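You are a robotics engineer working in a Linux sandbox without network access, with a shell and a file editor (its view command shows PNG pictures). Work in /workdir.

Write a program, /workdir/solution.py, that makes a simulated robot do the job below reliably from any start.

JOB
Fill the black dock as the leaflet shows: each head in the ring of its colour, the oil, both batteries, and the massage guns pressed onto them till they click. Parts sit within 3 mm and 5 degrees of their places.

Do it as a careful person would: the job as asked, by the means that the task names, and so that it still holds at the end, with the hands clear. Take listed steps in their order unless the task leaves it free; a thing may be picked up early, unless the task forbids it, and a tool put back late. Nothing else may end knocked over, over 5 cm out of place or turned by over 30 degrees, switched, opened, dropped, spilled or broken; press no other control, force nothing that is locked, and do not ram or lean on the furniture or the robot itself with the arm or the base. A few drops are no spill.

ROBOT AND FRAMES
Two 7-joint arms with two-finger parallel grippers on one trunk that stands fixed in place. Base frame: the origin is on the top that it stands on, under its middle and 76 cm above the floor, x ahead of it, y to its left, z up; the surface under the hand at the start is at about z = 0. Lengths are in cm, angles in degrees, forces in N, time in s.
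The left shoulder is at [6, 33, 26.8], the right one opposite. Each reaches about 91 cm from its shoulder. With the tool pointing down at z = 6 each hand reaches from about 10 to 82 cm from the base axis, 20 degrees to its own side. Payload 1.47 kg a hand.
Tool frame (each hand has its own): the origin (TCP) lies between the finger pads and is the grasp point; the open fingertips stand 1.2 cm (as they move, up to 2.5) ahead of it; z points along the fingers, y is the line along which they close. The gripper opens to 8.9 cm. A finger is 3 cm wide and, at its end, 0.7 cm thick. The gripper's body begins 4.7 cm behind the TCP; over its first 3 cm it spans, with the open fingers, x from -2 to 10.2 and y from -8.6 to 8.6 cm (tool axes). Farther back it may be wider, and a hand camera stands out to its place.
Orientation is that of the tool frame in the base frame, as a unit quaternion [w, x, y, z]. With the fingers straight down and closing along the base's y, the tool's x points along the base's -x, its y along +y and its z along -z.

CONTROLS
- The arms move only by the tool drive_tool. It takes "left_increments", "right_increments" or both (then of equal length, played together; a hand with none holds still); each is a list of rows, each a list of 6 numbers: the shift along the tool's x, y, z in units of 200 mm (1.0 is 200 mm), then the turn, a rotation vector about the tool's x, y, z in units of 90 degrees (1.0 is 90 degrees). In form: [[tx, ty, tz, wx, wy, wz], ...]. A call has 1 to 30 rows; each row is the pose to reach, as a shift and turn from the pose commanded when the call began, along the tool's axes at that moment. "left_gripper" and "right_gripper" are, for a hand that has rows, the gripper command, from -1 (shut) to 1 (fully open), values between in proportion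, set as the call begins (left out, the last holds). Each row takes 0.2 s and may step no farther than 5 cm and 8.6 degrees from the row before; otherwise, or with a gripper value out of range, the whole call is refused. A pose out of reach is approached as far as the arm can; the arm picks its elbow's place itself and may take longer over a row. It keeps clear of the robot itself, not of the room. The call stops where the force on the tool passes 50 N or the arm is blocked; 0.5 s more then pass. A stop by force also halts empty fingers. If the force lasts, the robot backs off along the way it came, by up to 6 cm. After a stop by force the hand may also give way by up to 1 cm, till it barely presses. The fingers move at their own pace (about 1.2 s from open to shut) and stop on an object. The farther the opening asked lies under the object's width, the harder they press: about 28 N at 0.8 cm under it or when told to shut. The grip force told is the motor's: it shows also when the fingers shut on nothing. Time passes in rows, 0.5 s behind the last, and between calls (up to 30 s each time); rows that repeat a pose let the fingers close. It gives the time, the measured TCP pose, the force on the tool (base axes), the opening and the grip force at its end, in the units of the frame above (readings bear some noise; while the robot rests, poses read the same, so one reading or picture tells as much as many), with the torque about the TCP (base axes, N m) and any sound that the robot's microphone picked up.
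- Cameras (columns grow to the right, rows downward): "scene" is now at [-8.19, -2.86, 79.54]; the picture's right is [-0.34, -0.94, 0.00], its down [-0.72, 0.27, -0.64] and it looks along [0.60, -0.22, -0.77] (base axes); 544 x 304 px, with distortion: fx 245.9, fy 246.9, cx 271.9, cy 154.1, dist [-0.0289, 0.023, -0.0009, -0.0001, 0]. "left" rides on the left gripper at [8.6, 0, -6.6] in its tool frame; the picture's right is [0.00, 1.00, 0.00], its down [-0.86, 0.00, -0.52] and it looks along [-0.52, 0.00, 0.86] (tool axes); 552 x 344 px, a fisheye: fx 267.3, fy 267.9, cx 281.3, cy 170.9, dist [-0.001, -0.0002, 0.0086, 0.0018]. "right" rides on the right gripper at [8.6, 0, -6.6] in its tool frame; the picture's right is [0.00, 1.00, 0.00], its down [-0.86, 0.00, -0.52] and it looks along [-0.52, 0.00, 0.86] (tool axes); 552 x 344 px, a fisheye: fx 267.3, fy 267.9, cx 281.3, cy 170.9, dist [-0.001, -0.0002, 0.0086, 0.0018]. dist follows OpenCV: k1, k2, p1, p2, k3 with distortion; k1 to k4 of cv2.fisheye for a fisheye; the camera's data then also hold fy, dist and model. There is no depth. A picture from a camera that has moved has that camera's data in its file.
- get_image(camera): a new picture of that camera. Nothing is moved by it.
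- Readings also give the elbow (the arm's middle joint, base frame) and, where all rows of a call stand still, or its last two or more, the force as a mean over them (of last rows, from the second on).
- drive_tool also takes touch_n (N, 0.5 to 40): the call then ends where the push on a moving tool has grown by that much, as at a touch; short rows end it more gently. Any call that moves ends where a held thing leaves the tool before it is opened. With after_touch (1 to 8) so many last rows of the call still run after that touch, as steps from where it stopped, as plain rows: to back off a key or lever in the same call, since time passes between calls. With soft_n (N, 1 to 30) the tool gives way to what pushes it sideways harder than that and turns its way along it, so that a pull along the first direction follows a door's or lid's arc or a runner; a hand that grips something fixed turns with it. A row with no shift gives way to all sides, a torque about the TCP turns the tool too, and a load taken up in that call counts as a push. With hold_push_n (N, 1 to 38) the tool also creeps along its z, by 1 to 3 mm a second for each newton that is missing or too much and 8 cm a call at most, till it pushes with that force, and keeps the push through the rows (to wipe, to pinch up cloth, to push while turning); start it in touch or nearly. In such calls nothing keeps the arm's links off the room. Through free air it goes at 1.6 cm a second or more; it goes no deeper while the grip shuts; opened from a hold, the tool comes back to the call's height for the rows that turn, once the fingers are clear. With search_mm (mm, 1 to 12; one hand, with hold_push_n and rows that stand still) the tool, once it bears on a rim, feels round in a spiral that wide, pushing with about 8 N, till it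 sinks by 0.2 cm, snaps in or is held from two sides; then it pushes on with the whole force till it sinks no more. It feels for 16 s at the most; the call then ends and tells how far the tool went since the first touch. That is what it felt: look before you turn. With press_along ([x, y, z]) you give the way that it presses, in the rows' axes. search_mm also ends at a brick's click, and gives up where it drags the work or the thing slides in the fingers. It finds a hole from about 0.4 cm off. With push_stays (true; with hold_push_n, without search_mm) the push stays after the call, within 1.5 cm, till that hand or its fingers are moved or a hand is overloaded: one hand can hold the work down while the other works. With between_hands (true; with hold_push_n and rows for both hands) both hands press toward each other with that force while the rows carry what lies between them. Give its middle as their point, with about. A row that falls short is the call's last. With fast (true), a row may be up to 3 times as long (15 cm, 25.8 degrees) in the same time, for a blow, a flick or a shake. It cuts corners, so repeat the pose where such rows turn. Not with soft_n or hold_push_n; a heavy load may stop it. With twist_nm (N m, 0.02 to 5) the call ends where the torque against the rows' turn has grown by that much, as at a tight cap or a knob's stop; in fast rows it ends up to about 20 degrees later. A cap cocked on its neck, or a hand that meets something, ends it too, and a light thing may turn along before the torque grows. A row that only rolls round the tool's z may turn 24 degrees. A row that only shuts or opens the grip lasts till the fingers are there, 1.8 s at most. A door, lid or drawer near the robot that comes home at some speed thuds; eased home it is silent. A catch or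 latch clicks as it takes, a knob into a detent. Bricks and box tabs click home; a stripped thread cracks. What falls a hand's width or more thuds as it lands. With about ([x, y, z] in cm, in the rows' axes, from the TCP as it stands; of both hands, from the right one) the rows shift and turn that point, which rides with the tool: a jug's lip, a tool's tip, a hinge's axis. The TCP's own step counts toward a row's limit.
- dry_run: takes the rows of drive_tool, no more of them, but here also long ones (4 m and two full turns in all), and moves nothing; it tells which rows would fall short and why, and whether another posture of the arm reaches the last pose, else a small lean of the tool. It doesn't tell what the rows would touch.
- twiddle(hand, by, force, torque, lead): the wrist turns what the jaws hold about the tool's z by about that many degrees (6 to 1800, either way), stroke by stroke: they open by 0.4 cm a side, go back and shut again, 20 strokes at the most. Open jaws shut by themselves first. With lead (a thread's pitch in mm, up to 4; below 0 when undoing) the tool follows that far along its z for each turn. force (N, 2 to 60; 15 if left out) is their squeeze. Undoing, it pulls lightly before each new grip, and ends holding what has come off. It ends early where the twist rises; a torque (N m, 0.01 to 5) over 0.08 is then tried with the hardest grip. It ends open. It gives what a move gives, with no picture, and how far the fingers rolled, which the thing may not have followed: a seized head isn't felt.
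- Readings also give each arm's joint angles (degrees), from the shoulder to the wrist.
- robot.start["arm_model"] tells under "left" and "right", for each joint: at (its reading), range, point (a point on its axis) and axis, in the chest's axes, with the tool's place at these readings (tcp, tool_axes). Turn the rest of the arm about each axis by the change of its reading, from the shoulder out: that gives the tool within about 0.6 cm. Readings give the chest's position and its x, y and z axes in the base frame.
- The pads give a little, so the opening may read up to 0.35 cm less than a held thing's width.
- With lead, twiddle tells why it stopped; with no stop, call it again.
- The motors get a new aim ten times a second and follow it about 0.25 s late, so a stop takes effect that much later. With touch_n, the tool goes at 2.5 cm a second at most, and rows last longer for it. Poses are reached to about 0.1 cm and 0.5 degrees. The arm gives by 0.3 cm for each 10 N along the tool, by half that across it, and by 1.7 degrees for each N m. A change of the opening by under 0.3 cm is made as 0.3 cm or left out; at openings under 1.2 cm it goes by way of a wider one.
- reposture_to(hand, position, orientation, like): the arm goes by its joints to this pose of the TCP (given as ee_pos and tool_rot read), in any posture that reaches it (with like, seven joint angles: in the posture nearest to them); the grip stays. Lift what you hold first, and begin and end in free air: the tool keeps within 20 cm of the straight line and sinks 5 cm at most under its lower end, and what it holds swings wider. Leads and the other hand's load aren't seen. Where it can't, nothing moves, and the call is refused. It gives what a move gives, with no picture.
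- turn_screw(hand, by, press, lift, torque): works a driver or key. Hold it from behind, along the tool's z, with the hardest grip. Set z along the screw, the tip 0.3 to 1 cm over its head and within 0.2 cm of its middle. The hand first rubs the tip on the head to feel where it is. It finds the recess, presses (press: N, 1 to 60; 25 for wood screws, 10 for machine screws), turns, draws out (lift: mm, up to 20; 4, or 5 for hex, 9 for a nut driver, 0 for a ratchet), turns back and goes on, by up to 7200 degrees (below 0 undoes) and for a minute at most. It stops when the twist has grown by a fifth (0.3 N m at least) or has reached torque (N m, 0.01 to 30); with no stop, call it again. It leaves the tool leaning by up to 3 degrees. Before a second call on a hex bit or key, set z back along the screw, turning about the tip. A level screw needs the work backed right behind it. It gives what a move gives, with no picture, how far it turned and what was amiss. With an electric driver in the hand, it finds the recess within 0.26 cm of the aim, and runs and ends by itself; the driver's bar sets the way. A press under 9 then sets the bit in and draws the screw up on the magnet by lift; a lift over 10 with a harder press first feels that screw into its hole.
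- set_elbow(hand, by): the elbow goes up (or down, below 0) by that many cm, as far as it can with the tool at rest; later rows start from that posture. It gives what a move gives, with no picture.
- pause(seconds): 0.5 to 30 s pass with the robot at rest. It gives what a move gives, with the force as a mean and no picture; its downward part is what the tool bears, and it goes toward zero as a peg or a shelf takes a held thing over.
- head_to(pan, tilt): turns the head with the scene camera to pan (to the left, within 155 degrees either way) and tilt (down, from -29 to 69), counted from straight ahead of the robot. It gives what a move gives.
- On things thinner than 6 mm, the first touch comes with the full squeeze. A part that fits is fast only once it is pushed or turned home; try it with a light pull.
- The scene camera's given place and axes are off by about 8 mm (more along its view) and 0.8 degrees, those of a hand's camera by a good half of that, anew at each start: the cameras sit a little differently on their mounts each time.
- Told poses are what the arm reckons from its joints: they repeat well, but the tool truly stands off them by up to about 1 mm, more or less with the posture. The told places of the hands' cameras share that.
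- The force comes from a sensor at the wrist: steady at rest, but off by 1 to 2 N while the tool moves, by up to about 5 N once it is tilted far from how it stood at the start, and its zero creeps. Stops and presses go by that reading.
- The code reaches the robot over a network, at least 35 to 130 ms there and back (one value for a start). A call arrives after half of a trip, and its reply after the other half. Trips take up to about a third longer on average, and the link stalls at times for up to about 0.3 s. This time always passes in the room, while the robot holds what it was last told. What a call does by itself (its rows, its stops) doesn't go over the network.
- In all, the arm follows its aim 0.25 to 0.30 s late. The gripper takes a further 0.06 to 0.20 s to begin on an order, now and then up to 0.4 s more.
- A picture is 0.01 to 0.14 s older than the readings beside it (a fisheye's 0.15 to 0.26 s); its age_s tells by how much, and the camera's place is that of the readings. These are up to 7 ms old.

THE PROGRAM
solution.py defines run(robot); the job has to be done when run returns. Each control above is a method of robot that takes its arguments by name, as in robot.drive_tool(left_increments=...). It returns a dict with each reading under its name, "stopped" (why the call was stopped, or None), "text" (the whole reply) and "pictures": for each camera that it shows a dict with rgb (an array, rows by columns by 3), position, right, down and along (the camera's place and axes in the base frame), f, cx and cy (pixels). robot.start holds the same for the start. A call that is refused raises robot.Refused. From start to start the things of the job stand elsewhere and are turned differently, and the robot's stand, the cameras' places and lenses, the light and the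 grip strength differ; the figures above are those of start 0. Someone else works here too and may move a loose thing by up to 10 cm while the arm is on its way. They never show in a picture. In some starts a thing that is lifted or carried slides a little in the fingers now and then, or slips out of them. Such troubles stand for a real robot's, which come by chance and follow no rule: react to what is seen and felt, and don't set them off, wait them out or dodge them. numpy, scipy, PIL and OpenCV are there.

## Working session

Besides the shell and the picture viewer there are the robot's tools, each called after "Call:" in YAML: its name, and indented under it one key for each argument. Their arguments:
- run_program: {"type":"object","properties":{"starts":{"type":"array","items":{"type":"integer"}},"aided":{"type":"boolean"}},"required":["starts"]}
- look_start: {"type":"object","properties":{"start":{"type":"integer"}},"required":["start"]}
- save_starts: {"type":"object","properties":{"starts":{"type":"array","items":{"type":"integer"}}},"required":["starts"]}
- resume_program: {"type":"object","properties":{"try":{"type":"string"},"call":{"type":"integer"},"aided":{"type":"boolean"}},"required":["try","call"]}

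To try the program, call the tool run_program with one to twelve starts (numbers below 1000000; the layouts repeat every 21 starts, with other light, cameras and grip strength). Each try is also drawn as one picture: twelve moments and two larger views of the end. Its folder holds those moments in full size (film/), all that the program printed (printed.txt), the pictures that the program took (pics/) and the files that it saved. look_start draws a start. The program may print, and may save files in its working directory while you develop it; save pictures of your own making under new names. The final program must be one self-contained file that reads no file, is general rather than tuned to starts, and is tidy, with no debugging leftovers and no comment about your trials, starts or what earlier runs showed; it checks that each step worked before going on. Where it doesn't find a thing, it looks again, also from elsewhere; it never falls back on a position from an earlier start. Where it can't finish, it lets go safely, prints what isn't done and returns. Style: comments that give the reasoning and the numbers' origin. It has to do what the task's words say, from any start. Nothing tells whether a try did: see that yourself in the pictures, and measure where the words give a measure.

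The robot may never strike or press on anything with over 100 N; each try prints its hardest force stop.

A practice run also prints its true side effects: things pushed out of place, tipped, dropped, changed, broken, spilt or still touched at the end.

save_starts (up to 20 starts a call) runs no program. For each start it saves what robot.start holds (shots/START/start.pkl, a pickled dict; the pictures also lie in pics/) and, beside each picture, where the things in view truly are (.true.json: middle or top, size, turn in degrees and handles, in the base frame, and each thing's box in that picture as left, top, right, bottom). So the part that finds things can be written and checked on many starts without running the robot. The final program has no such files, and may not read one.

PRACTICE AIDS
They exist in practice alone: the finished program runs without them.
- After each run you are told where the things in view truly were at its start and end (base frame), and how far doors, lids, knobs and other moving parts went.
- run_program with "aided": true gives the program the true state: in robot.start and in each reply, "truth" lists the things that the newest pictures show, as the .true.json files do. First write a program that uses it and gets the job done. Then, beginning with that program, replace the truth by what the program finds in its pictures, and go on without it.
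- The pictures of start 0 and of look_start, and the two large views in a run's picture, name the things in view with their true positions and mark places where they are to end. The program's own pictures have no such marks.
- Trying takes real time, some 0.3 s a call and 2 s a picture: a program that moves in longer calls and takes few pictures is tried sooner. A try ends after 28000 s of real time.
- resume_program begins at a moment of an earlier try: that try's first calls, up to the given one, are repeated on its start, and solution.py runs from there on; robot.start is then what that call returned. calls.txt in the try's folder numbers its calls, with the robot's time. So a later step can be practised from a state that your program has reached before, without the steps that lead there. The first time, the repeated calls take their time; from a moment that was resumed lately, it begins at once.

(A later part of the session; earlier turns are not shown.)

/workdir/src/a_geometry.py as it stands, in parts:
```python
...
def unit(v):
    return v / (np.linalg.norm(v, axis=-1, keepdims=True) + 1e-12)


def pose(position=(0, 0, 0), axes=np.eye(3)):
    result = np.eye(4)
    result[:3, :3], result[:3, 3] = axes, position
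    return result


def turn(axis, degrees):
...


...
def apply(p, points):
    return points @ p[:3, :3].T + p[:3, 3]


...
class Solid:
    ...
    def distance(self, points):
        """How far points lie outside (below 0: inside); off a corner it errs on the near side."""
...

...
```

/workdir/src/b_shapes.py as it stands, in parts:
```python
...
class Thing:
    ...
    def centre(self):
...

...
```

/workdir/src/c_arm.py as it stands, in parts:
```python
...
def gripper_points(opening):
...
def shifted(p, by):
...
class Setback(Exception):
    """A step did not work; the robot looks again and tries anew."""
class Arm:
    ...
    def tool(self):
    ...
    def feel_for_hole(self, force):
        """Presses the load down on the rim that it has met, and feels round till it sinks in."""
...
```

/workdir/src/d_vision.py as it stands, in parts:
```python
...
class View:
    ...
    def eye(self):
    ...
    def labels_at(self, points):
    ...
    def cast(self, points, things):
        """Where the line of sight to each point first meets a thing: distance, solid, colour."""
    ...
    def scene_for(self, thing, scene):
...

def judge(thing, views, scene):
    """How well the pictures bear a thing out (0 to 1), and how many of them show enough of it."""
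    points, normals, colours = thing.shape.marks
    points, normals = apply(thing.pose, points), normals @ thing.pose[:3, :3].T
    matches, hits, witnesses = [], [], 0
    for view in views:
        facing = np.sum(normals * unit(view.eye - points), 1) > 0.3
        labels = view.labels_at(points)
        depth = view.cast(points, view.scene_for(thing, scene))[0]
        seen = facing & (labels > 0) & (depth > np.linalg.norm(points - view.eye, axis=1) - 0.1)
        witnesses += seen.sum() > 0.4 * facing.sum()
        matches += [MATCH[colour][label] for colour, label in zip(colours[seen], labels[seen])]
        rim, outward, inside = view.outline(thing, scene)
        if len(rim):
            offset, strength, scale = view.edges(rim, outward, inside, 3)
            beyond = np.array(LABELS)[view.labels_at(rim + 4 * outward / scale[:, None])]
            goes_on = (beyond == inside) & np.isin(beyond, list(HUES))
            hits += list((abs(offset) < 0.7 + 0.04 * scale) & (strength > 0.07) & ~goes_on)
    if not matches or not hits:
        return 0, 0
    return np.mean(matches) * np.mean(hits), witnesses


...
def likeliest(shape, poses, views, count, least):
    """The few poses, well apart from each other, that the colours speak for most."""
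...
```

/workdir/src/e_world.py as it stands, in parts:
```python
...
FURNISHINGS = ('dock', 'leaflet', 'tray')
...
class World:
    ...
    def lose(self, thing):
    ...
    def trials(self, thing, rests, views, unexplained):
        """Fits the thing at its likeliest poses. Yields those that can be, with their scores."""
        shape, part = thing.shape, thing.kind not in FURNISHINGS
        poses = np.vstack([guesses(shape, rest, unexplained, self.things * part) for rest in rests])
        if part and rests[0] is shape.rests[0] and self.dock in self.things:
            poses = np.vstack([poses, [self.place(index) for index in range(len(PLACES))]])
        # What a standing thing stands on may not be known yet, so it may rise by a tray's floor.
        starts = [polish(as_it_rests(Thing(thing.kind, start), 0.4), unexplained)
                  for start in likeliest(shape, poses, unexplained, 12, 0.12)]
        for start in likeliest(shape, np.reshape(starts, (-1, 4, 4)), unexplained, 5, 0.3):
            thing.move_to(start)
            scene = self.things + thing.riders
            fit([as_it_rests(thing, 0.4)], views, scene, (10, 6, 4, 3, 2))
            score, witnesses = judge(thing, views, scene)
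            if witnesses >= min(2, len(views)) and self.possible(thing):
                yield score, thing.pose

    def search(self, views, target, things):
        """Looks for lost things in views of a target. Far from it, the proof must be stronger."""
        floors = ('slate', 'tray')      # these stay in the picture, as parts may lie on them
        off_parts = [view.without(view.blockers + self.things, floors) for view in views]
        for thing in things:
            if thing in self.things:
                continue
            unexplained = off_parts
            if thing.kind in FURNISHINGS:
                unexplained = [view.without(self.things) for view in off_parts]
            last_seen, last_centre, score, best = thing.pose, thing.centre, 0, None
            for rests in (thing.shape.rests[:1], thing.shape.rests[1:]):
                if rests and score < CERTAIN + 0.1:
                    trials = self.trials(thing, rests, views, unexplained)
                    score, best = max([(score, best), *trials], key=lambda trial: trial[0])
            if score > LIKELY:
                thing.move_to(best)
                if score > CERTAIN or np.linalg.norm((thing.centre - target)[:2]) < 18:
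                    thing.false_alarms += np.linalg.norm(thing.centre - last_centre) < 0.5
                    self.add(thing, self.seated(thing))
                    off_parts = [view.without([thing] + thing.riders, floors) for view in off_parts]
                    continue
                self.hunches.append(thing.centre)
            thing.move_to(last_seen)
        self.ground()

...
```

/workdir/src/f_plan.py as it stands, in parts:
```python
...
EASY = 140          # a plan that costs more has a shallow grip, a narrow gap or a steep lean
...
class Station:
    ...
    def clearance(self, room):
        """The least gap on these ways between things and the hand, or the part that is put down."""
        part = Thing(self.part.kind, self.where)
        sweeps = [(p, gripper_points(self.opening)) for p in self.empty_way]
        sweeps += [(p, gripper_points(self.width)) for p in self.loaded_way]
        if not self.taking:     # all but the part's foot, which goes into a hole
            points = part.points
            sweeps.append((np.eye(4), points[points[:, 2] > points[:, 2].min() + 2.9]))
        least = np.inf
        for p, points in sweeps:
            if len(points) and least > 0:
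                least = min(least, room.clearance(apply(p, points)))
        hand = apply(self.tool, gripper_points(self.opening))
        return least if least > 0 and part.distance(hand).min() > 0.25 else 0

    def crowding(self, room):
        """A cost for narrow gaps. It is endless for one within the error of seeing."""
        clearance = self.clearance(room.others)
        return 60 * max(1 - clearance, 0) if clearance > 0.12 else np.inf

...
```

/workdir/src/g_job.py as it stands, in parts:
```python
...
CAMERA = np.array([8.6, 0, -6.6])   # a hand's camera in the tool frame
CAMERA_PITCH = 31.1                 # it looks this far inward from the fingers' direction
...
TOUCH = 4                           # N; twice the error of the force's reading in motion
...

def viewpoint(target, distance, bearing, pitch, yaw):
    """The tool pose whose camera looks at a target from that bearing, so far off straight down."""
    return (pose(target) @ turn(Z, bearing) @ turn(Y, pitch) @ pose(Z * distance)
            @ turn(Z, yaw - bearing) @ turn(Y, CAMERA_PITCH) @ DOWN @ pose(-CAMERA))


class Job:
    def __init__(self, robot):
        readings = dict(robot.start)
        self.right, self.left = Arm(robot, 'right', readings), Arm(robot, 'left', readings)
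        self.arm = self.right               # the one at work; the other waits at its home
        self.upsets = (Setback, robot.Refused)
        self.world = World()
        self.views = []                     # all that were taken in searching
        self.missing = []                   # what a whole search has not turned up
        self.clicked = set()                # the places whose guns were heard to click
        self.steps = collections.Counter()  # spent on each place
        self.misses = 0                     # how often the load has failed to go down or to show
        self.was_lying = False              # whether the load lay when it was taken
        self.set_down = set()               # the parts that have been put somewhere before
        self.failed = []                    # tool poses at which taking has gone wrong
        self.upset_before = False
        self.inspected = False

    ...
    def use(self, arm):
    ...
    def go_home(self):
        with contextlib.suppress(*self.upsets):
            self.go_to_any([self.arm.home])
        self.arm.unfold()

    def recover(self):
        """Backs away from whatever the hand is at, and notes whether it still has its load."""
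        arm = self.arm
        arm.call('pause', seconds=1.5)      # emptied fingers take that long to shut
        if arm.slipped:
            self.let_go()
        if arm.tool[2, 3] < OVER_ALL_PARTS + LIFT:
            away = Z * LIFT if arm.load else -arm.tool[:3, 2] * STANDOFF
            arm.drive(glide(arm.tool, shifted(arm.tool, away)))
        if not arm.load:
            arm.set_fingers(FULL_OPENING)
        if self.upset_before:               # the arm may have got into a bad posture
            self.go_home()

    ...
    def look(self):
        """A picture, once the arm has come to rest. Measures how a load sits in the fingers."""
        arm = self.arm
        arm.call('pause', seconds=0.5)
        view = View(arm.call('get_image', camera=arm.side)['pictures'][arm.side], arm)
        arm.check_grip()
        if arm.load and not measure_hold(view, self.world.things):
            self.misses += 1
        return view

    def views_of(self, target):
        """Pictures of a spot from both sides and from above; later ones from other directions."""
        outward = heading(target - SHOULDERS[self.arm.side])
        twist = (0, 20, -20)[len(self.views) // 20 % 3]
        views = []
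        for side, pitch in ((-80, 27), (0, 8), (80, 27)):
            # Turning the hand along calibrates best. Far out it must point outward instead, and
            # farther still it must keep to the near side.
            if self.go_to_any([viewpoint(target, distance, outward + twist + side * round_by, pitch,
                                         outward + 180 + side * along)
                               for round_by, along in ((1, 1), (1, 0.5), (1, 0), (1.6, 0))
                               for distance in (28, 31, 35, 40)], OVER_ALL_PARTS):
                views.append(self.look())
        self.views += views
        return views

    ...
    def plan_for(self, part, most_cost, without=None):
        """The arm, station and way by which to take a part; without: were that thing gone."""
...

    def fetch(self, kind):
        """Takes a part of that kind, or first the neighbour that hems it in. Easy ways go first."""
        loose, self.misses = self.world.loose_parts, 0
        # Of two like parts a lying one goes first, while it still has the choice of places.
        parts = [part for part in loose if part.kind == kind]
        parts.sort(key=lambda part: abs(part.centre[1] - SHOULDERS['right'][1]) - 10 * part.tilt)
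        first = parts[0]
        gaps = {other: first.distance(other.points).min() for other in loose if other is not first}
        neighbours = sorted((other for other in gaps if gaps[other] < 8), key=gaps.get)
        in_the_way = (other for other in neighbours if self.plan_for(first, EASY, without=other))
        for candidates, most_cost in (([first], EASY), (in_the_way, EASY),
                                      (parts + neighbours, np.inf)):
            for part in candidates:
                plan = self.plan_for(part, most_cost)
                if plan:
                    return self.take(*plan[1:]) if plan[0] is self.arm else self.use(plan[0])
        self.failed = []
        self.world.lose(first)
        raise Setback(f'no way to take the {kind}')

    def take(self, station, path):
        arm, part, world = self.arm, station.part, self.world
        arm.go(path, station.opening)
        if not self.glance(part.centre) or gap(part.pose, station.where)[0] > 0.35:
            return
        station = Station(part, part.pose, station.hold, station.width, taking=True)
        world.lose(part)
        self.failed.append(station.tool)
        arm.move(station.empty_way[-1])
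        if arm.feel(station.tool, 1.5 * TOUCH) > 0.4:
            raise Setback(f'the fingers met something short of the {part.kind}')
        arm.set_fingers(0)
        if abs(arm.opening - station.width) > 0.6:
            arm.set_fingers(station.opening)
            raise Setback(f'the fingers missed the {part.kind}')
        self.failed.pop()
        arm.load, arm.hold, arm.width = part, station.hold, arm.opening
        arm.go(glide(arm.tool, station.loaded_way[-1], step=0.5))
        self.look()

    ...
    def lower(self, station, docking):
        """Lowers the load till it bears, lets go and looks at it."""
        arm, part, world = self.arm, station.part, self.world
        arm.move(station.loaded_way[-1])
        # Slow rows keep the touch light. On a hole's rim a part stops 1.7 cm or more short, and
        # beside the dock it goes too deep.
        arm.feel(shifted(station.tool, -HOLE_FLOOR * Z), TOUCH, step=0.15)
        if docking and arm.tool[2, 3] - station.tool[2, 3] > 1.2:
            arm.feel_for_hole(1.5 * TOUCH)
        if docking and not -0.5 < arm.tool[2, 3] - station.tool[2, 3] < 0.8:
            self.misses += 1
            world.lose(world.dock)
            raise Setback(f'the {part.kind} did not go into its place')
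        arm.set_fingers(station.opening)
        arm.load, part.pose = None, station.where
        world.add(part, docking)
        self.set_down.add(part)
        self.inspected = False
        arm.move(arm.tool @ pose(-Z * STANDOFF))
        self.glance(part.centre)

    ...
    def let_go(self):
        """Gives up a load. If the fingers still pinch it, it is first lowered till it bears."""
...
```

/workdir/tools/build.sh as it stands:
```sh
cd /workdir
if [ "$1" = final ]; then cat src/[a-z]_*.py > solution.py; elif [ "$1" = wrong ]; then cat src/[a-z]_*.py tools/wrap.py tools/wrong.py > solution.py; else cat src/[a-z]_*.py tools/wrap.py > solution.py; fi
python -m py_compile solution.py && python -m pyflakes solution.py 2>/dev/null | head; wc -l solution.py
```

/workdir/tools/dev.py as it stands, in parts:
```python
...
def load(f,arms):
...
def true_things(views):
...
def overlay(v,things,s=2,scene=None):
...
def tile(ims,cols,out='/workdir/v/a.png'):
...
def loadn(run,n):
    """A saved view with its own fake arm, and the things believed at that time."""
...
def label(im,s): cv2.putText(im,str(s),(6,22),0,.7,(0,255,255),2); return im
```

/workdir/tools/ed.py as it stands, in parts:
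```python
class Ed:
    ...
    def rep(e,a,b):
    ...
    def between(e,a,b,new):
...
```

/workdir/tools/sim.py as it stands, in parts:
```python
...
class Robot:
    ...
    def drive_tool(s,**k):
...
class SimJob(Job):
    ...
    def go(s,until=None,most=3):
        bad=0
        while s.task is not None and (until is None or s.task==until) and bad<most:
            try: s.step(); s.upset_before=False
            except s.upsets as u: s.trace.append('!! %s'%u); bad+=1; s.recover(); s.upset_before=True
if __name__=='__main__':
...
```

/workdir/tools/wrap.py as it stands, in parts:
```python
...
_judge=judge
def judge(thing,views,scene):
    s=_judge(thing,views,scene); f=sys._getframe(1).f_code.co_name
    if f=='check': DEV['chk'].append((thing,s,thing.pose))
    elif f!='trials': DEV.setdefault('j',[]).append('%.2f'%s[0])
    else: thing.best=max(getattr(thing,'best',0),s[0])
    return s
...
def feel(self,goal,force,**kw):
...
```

```bash
cd /workdir; cat > solution.py <<'EOF'
def run(robot):
    def show(m):
        r = robot.get_image(camera='right')
        print(m['time'], m['right_ee_pos'], m['right_wrist_force'], [(t['centre'], t.get('tilt')) for t in r.get('truth', []) if t['name'][:4] == 'cush'])
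    show(robot.start)
    for k in range(7):
        show(robot.drive_tool(right_increments=[[0, 0, 0.5 / 20, 0, 0, 0], [0, 0, 1 / 20, 0, 0, 0]], touch_n=6))
EOF
```

```text
(no output)
```

Call:
resume_program:
  try: "022_start67"
  call: 45
  aided: true

```text
start 67: the program ran to its end; ended at 132 s after 15 calls; force stops 0; side effects: none; picture: runs/025_start67/film.png
truly, at the start (base frame, cm): massage gun dock middle [55.4, -18.3, 1.4], turned -1.0 degrees; ball massage head middle [66.7, -0.3, 3.9], turned 90.0 degrees; flat massage head middle [66.7, 15.7, 3.0], turned 90.0 degrees; bullet massage head middle [66.2, -39.4, 3.8], turned 92.0 degrees; fork massage head middle [63.9, 9.4, 3.6], turned 112.0 degrees; wedge massage head middle [66.8, -55.4, 3.6], turned 92.0 degrees; cushion massage head middle [65.9, -50.0, 3.5], turned -166.0 degrees; massage oil bottle middle [57.4, -37.1, 5.4], turned 92.0 degrees; gun battery middle [58.2, -58.1, 4.1], turned 92.0 degrees; gun battery middle [58.0, 18.1, 4.1], turned 90.0 degrees; massage gun middle [57.8, -47.6, 6.0], turned -178.0 degrees; massage gun middle [58.0, 7.6, 6.0], turned 0.0 degrees; right massage gun parts tray middle [62.0, 7.7, 1.0], turned 90.0 degrees; massage gun dock leaflet middle [24.0, -12.0, 13.3], turned 93.0 degrees; table box left latch middle [36.3, 37.7, 11.9], turned to 148.0 degrees (shut 0.0, open 150.0); tee shirt middle [16.4, -51.0, 2.2], its own corners (two of the hem, then the upper outer ends) [[-9.1, -39.6, 0.3], [-9.0, -55.9, 0.9], [25.4, -60.5, 3.5], [26.5, -40.3, 4.6]], the middle of its top edge [38.5, -51.4, 0.8], 34% lying open
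truly, at the end (base frame, cm): massage gun dock middle [55.4, -18.3, 1.4], turned -1.0 degrees; ball massage head middle [66.7, -0.3, 3.9], turned 90.0 degrees; flat massage head middle [66.7, 15.7, 3.0], turned 90.0 degrees; bullet massage head middle [66.2, -39.4, 3.8], turned 92.0 degrees; fork massage head middle [63.9, 9.4, 3.6], turned 112.0 degrees; wedge massage head middle [66.8, -55.4, 3.6], turned 92.0 degrees; cushion massage head middle [59.2, -54.4, 1.8], turned -107.0 degrees; massage oil bottle middle [57.4, -37.1, 5.4], turned 92.0 degrees; gun battery middle [58.2, -58.1, 4.1], turned 92.0 degrees; gun battery middle [58.0, 18.1, 4.1], turned 90.0 degrees; massage gun middle [57.8, -47.6, 6.0], turned -178.0 degrees; massage gun middle [58.0, 7.6, 6.0], turned 0.0 degrees; left massage gun parts tray middle [61.8, -47.6, 1.0], turned 92.0 degrees; table box left latch middle [36.3, 37.7, 11.9], turned to 148.0 degrees (shut 0.0, open 150.0); storage box middle [36.0, 55.0, 8.0], turned 91.0 degrees; green t-shirt middle [58.7, 53.0, 3.0], its own corners (two of the hem, then the upper outer ends) [[66.4, 50.9, 0.2], [59.8, 55.9, 0.5], [59.9, 61.6, 0.1], [64.2, 44.1, 0.1]], the middle of its top edge [48.8, 55.5, 0.9], 18% lying open
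truly, parts that move: table box left latch turns from 0 (shut) to 150 (open) degrees: 148 at the start, 148 to 148 on the way, 148 at the end
124.2 [65.86, -49.91, 12.73] [-0.1, 0.3, -0.1] [([65.9, -50.0, 3.5], 0)]
125.2 [65.87, -49.9, 11.72] [0.2, -0.2, -0.1] [([60.6, -51.4, 2.1], 85)]
126.3 [65.87, -49.91, 10.73] [0.1, 0.1, 0.1] [([59.2, -54.4, 1.8], 74)]
127.3 [65.84, -49.9, 9.68] [0.2, -0.1, 0.0] [([59.2, -54.4, 1.8], 74)]
128.3 [65.83, -49.92, 8.72] [0.2, 0.0, -0.1] [([59.2, -54.4, 1.8], 74)]
129.3 [65.82, -49.93, 7.75] [0.1, 0.4, -0.1] [([59.2, -54.4, 1.8], 74)]
130.4 [65.88, -49.93, 6.71] [0.0, -0.1, -0.1] [([59.2, -54.4, 1.8], 74)]
131.4 [65.84, -49.98, 5.72] [0.1, 0.1, 0.0] [([59.2, -54.4, 1.8], 74)]
```

```bash
cd /workdir; sh tools/build.sh; cat > /tmp/t3.py <<'EOF'
exec(open('/workdir/tools/dev.py').read())
ims=[]
for run,ns in (('022_start67',(23,24,25)),('022_start68',(64,65,66)),('022_start63',(15,16,17))):
    V=[loadn(run,n) for n in ns]; T=true_things(V); dock=[t for t in T if t.kind=='dock'][0]
    known=V[-1].things
    D=pickle.load(open('/workdir/runs/%s/p_%03d.pkl'%(run,ns[0]-1),'rb')); riders=[Thing(k,p) for k,p,r in D['things'] if r]
    for v in V:
        scene=known+riders
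        points,normals,colours=dock.shape.marks; points,normals=apply(dock.pose,points),normals@dock.pose[:3,:3].T
        facing=np.sum(normals*unit(v.eye-points),1)>.3; labels=v.labels_at(points); depth=v.cast(points,v.scene_for(dock,scene))[0]
        seen=facing&(labels>0)&(depth>np.linalg.norm(points-v.eye,axis=1)-.1)
        print(run,v.n,'share %.2f'%(seen.sum()/facing.sum()),judge(dock,[v],scene))
        ims.append(label(overlay(v,[dock],1,scene),v.n))
tile(ims,3)
EOF
OMP_NUM_THREADS=1 python /tmp/t3.py
```

```text
2049 solution.py
022_start67 23 share 0.29 (np.float64(0.8017543859649123), np.int64(0))
022_start67 24 share 0.50 (np.float64(0.648690504663956), np.int64(1))
022_start67 25 share 0.33 (np.float64(0.41911764705882354), np.int64(0))
022_start68 64 share 0.30 (np.float64(0.7828638497652582), np.int64(0))
022_start68 65 share 0.23 (np.float64(0.6510043041606887), np.int64(0))
022_start68 66 share 0.32 (np.float64(0.5973298880275624), np.int64(0))
022_start63 15 share 0.84 (np.float64(0.34176470588235297), np.int64(1))
022_start63 16 share 0.45 (np.float64(0.6104761904761904), np.int64(1))
022_start63 17 share 0.93 (np.float64(0.35064045656309445), np.int64(1))
```

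View /workdir/v/a.png

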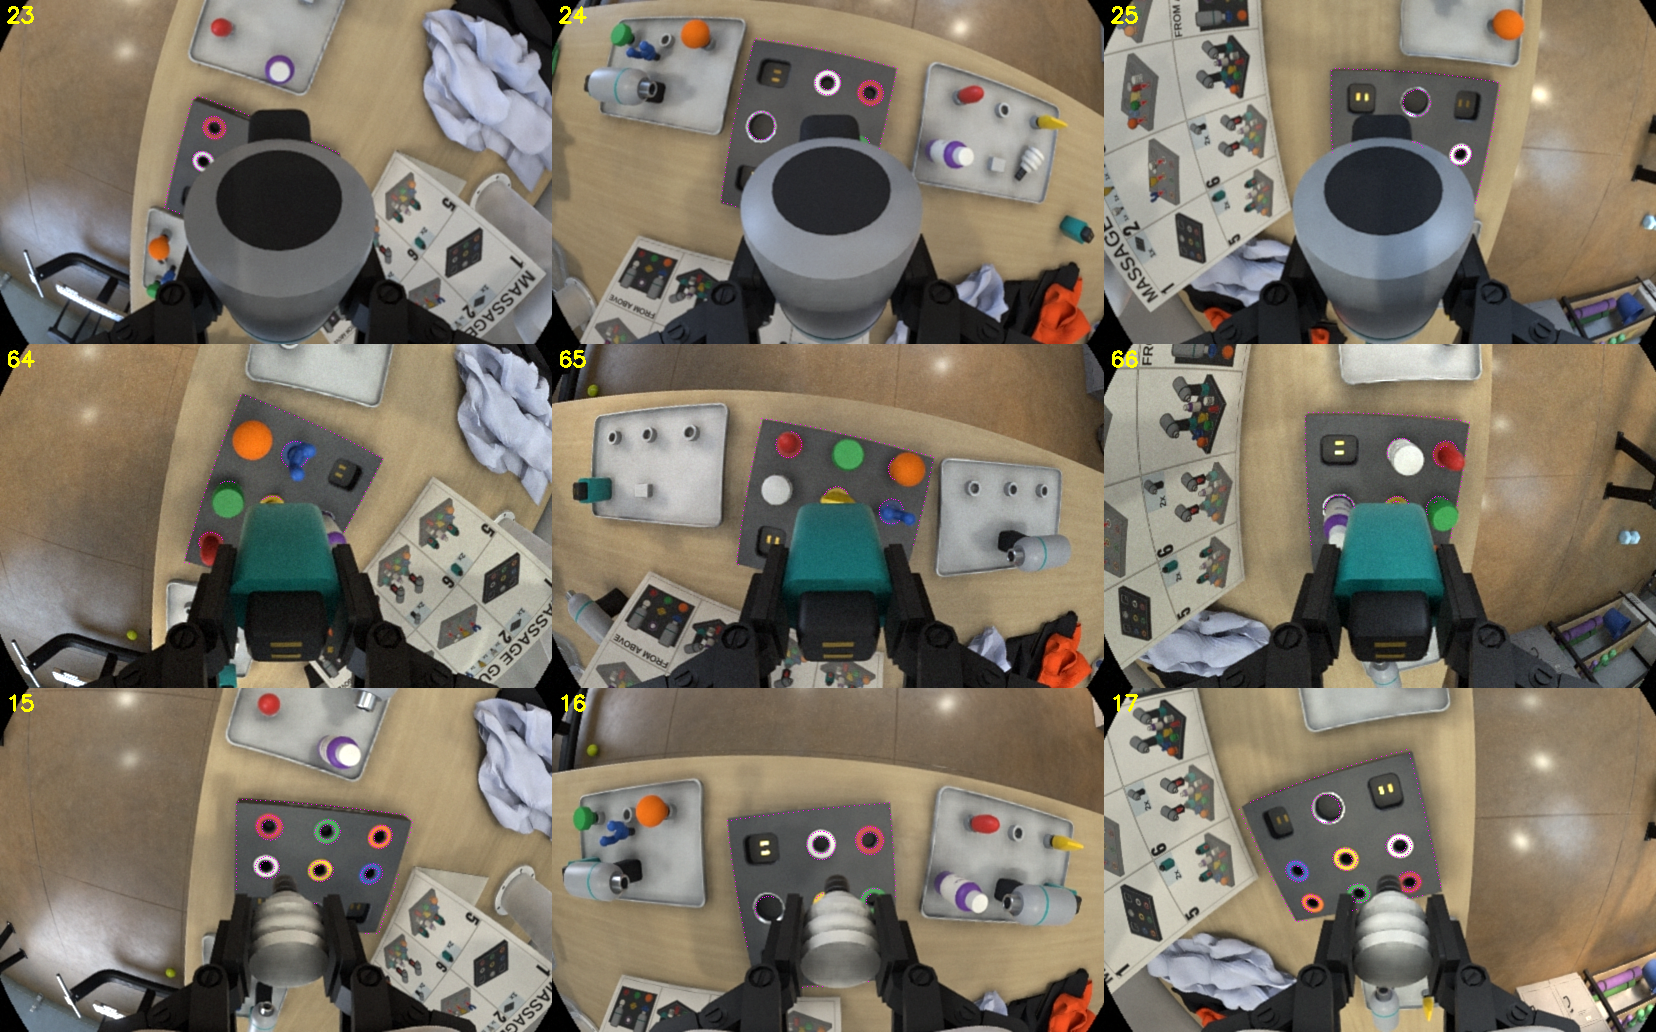

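```bash
cd /workdir; cat > /tmp/e2.py <<'EOF'
exec(open('/workdir/tools/ed.py').read())
Ed('f_plan.py').between("        part = Thing(self.part.kind, self.where)\n","    def crowding",
"""        part = Thing(self.part.kind, self.where)
        sweeps = [(p, gripper_points(self.opening)) for p in self.empty_way]
        sweeps += [(p, gripper_points(self.width)) for p in self.loaded_way]
        if not self.taking:     # all but the part's foot, which goes into a hole
            points = part.points
            sweeps.append((np.eye(4), points[points[:, 2] > points[:, 2].min() + 2.9]))
        least = np.inf
        for p, points in sweeps:
            if len(points) and least > 0:
                least = min(least, room.clearance(apply(p, points)))
        # The open hand must also fit round the part itself; one that holds it has shown that.
        if self.taking and least > 0:
            least *= part.distance(apply(self.tool, gripper_points(self.opening))).min() > 0.25
        return max(least, 0)

""")
e=Ed('d_vision.py')
e.rep('''def judge(thing, views, scene):
    """How well the pictures bear a thing out (0 to 1), and how many of them show enough of it."""''',
'''def judge(thing, views, scene, share=0.4):
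    """How well the pictures bear a thing out (0 to 1), and how many show that share of it."""''')
e.rep("witnesses += seen.sum() > 0.4 * facing.sum()","witnesses += seen.sum() > share * facing.sum()")
e=Ed('e_world.py')
e.rep("""        shape, part = thing.shape, thing.kind not in FURNISHINGS
""","""        shape, part = thing.shape, thing.kind not in FURNISHINGS
        first_round = rests[0] is shape.rests[0]
""")
e.rep("if part and rests[0] is shape.rests[0] and self.dock in self.things:","if part and first_round and self.dock in self.things:")
e.rep("""        for start in likeliest(shape, np.reshape(starts, (-1, 4, 4)), unexplained, 5, 0.3):
""","""        starts = likeliest(shape, np.reshape(starts, (-1, 4, 4)), unexplained, 5, 0.3)
        # It may also still be where it was last seen, with too much of it hidden for its colours.
        for start in [thing.pose] * first_round + starts:
""")
e.rep("""            score, witnesses = judge(thing, views, scene)
            if witnesses >= min(2, len(views))""","""            score, witnesses = judge(thing, views, scene, 0.2 if thing.riders else 0.4)
            if witnesses >= min(2, len(views))""")
e.rep("""            if thing in self.things:
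                continue
""","""            if thing in self.things + self.dock.riders:     # those are found with the dock
                continue
""")
e=Ed('g_job.py')
e.between("def viewpoint(","class Job:",'''def viewpoint(target, distance, bearing, pitch, yaw, up=0):
    """The tool pose whose camera looks at a target from that bearing, so far off straight down.

    up: by how many degrees the target is to lie over the picture's middle.
    """
    return (pose(target) @ turn(Z, bearing) @ turn(Y, pitch) @ pose(Z * distance)
            @ turn(Z, yaw - bearing) @ turn(Y, CAMERA_PITCH - up) @ DOWN @ pose(-CAMERA))


''')
e.rep("""        views = []
        for side, pitch""","""        up = 16 if self.arm.load else 0     # a load hides the picture's lower half
        views = []
        for side, pitch""")
e.rep("outward + 180 + side * along)","outward + 180 + side * along, up)")
e.rep("        self.upset_before = False\n        self.inspected","        self.upsets_in_a_row = 0\n        self.inspected")
e.rep("""        if arm.slipped:
            self.let_go()
""","""        if arm.slipped or self.upsets_in_a_row > 3:     # a new grip may do where this one fails
            self.let_go()
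""")
e.rep("        if self.upset_before:               # the arm","        if self.upsets_in_a_row > 1:        # the arm")
e.rep("""                self.upset_before = False
            except""","""                self.upsets_in_a_row = 0
            except""")
e.rep("""                with contextlib.suppress(*self.upsets):
                    self.recover()
                self.upset_before = True
""","""                self.upsets_in_a_row += 1
                with contextlib.suppress(*self.upsets):
                    self.recover()
""")
e.between("    def fetch(self, kind):","    def take(self",'''    def plans(self, parts):
        """Tries, the easiest first, to take one of these parts or a neighbour that hems it in."""
        first = parts[0]
        yield self.plan_for(first, EASY)
        self.go_home()                      # the arm's posture may be all that is wrong
        yield self.plan_for(first, EASY)
        gaps = {other: first.distance(other.points).min() for other in self.world.loose_parts}
        neighbours = sorted((other for other in gaps if other is not first and gaps[other] < 8),
                            key=gaps.get)
        for other in neighbours:
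            yield self.plan_for(first, EASY, without=other) and self.plan_for(other, EASY)
        for part in parts + neighbours:
            yield self.plan_for(part, np.inf)

    def fetch(self, kind):
        # Of two like parts a lying one goes first, while it still has the choice of places.
        parts = [part for part in self.world.loose_parts if part.kind == kind]
        parts.sort(key=lambda part: abs(part.centre[1] - SHOULDERS['right'][1]) - 10 * part.tilt)
        self.misses = 0
        for arm, station, path in filter(None, self.plans(parts)):
            # A change of arms takes a while, so the plan is then made anew.
            return self.take(station, path) if arm is self.arm else self.use(arm)
        self.failed = []
        self.world.lose(parts[0])
        raise Setback(f'no way to take the {kind}')

''')
e.between("        # Slow rows keep the touch light.","            self.misses += 1\n            world.lose(world.dock)",
"""        # Slow rows keep the touch light. On a hole's rim a part stops 1.7 cm or more short; if it
        # stops deeper in, it has only rubbed on the side. Beside the dock it goes too deep.
        beyond = shifted(station.tool, -HOLE_FLOOR * Z)
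        short = arm.feel(beyond, TOUCH, step=0.15) - HOLE_FLOOR
        if docking and short > 1.2:
            arm.feel_for_hole(1.5 * TOUCH)
        elif docking and short > 0.4:
            arm.feel(beyond, 2 * TOUCH, step=0.15)
        if docking and not -0.5 < arm.tool[2, 3] - station.tool[2, 3] < 0.8:
""")
EOF
python /tmp/e2.py; sed -i 's/^def judge(thing,views,scene):/def judge(thing,views,scene,*a):/; s/s=_judge(thing,views,scene);/s=_judge(thing,views,scene,*a);/' tools/wrap.py; sed -i 's/s.upset_before=False/s.upsets_in_a_row=0/; s/bad+=1; s.recover(); s.upset_before=True/bad+=1; s.upsets_in_a_row+=1; s.recover()/' tools/sim.py; sh tools/build.sh; awk 'length>100{print FILENAME":"FNR": "length": "$0}' src/*.py; grep -n upset_before -r src tools; grep -h "^\[.*feel left" runs/02[0-2]_*/log.txt | awk '{v=$6; if (v>1.1) print v}' | sort -n | tr '\n' ' '
```

```text
2067 solution.py
1.34 1.47 1.65 1.80 1.88 1.92 1.95 1.98 2.00 2.05 2.08 2.12 2.16 2.42 2.48 2.62 2.73 6.17 
```

```bash
cd /workdir; for f in runs/02[0-2]_*/log.txt; do grep -v "STOP" $f | awk -v f=$f '/\] (lower|take|press) /{last=$0} /feel left/{ if ($6>1.1) {print substr(f,6,12), substr(last,17,60), "|", substr($0,17,70); n=2; next} } n>0{ print "        ", substr($0,1,170); n=0}' ; done
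```

```text
020_start31/  lower r battery [ 62.  -12.6   6.4] y177 l2 c0.94 q[10. 31. |   feel left 2.08 F [-1.6 -0.6 -0.3] off [-0.   -0.07  2.08]
         [c239 t582 r592]    SEARCH time: 582.4 left_ee_pos: [44.95, 39.99, 35.98] left_tool_rot: [0.0, 1.0, -0.001, -0.001] left_wrist_force: [0.6, 0.1, 0.2] left_mean force: [0.
020_start32/  lower r ball [ 64.4 -13.    6. ] y-166 l15 c0.52 q[  3.  29 |   feel left 2.05 F [0. 0. 0.] off [-0.03  0.02  2.05]
         [c180 t493 r526]    SEARCH time: 492.9 left_ee_pos: [45.04, 40.04, 35.98] left_tool_rot: [0.001, 1.0, -0.001, -0.001] left_wrist_force: [-0.6, 0.6, 0.2] left_mean force: 
020_start33/  lower r oil [ 55.  -24.8   7. ] y-172 l0 c0.95 q[  7.  14.  |   feel left 1.92 F [ 0.  -0.7 -0.5] off [-0.02 -0.    1.92]
         [c185 t446 r463]    SEARCH time: 446.3 left_ee_pos: [44.97, 40.02, 35.99] left_tool_rot: [0.0, 1.0, 0.001, 0.001] left_wrist_force: [0.1, -0.6, -0.2] left_mean force: [0.
020_start36/  lower r oil [ 48.8 -20.7   6.9] y-163 l0 c0.95 q[ 21.   6.  |   feel left 1.88 F [ 0.1 -0.3 -0.5] off [-0.01 -0.03  1.88]
         [c182 t436 r473]    SEARCH time: 436.4 left_ee_pos: [44.98, 40.01, 35.97] left_tool_rot: [0.001, 1.0, -0.001, 0.001] left_wrist_force: [0.0, -0.4, 0.2] left_mean force: [
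020_start38/  lower r flat [ 66.1 -25.4   6.4] y-175 l15 c0.87 q[  7.  25 |   feel left 1.95 F [-0.2 -0.6  0.1] off [0.06 0.01 1.95]
         [c150 t377 r393]    SEARCH time: 376.8 left_ee_pos: [45.0, 39.95, 35.98] left_tool_rot: [-0.001, 1.0, -0.001, 0.0] left_wrist_force: [0.6, -0.9, 0.3] left_mean force: [0.
020_start46/  lower r flat [ 55.2 -24.9   6.2] y119 l30 c0.51 q[ 36.  15. |   feel left 2.12 F [-0.5  0.1  0.1] off [-0.08 -0.03  2.12]
         [c150 t355 r383]    SEARCH time: 355.2 left_ee_pos: [44.97, 39.99, 35.99] left_tool_rot: [0.0, 1.0, 0.0, 0.001] left_wrist_force: [0.1, -0.1, -0.4] left_mean force: [0.01
020_start46/  lower r ball [ 47.7 -25.3   6. ] y-136 l0 c0.82 q[  2.   3. |   feel left 1.98 F [ 0.4  0.1 -0.5] off [ 0.08 -0.06  1.98]
         [c169 t417 r453]    SEARCH time: 417.4 left_ee_pos: [44.97, 39.99, 35.99] left_tool_rot: [0.0, 1.0, 0.0, 0.001] left_wrist_force: [0.0, 0.1, -0.3] left_mean force: [0.09,
020_start46/  lower r battery [ 47.7 -12.1   6.3] y178 l16 c0.75 q[ 26.   |   feel left 2.00 F [-0.5  0.  -2.3] off [ 0.05 -0.03  2.  ]
         [c226 t553 r606]    SEARCH time: 553.2 left_ee_pos: [44.97, 39.98, 35.99] left_tool_rot: [0.0, 1.0, 0.0, 0.001] left_wrist_force: [0.3, -0.3, -0.2] left_mean force: [0.32
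021_start60/ lower r wedge [45.9 -4.6  4.8] y-90 l0 c1.60 SPOT q[ 12.  16 |  feel left 1.65 F [ 0.2 -0.6  0.7] off [ 0.05 -0.01  1.65]
         [c93 t232 r283]  check [23] gun 0.89/1 d0.13 a0.2  | LOST wedge 0.15/1 d0.41 a1.5 err[ 0.21  0.67 -1.24] y-2 t55/0
021_start60/  lower r wedge [ 57.9 -21.4   6.8] y-95 l0 c0.87 q[  9.  20. |   feel left 2.16 F [ 0.5 -0.8  0.5] off [ 0.05 -0.14  2.16]
         [c118 t286 r336]    SEARCH time: 285.7 left_ee_pos: [44.98, 39.98, 35.95] left_tool_rot: [0.0, 1.0, -0.001, 0.001] left_wrist_force: [-0.2, 0.0, 0.1] left_mean force: [-0
021_start62/ lower r cushion [ 59.7 -28.5   6.9] y-171 l8 c0.87 q[ -4.  1 |  feel left 2.73 F [ 0.6 -0.6  0.5] off [ 0.05 -0.01  2.73]
         [c98 t273 r327]    SEARCH time: 272.9 left_ee_pos: [45.02, 39.96, 36.01] left_tool_rot: [0.0, 1.0, -0.002, -0.003] left_wrist_force: [0.1, -0.4, 1.0] left_mean force: [0.
022_start63/  lower r bullet [ 60.1 -32.9   6. ] y144 l0 c0.65 q[ 20.  24 |   feel left 2.42 F [-0.3 -0.1  0. ] off [-0.01 -0.03  2.42]
         [c153 t397 r417]    SEARCH time: 397.1 left_ee_pos: [44.98, 39.99, 35.99] left_tool_rot: [0.001, 1.0, 0.0, 0.0] left_wrist_force: [0.3, 0.1, -0.4] left_mean force: [0.31,
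022_start63/  lower r flat [ 52.6 -33.7   6.4] y129 l15 c0.86 q[ 30.   7. |   feel left 2.62 F [-0.7 -0.2  0.2] off [-0.01  0.01  2.62]
         [c184 t471 r491]    SEARCH time: 471.3 left_ee_pos: [44.98, 39.99, 35.99] left_tool_rot: [0.001, 1.0, 0.0, 0.0] left_wrist_force: [0.2, 0.2, -0.5] left_mean force: [0.28,
022_start63/  take r oil [ 54.8 -44.6   6.5] y135 l0 c1.23 q[ 23.  -5. -2 | 5]  feel left 6.17 F [-0.5  0.2  0.1] off [ 0.12 -0.07  6.17]
         [c697 t1462 r1776] go_home r 
022_start68/  lower r battery [ 53.8 -18.6   6.3] y-95 l0 c0.94 q[ 10.  1 |   feel left 1.80 F [ 0.4  1.7 -2.4] off [-0.06  0.03  1.8 ]
         Looking again: the battery did not go into its place
022_start68/ 5] lower r gun [ 53.4 -18.5  14.1] y175 l15 c1.40 q[14. 19.  | 5]  feel left 1.47 F [-0.7 -0.4 -1.9] off [0.01 0.   1.47]
         [c445 t1082 r1220]  check [112] wedge 0.77/1 d0.06 a1.6  | oil 0.87/1 d0.10 a0.5  | fork 0.97/1 d0.04 a0.4  | gun 0.88/1 d0.20 a0.1  | gun 0.88/1 d0.23 a1.7 err[-0.02 -0.
022_start70/  lower r gun [ 50.  -26.9  14.5] y180 l15 c1.40 q[  9.   9.  |   feel left 1.34 F [-0.9 -1.2 -1.3] off [ 0.01 -0.03  1.34]
         [c321 t762 r793]  check [75] cushion 0.69/1 d0.04 a0.0  | wedge 0.90/1 d0.12 a2.2  | fork 1.00/1 d0.05 a0.6  | oil 0.73/1 d0.11 a0.2  | battery 0.78/1 d0.10 a0.8  | gun 0
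022_start71/  lower r battery [ 61.4 -14.4   6.4] y-168 l2 c0.94 q[ 10.   |   feel left 2.48 F [ 0.   0.1 -1.5] off [ 0.02 -0.04  2.48]
         [c260 t623 r645]    SEARCH time: 623.2 left_ee_pos: [45.02, 39.94, 36.0] left_tool_rot: [0.0, 1.0, -0.002, 0.003] left_wrist_force: [0.1, -0.3, 0.2] left_mean force: [0.1
```

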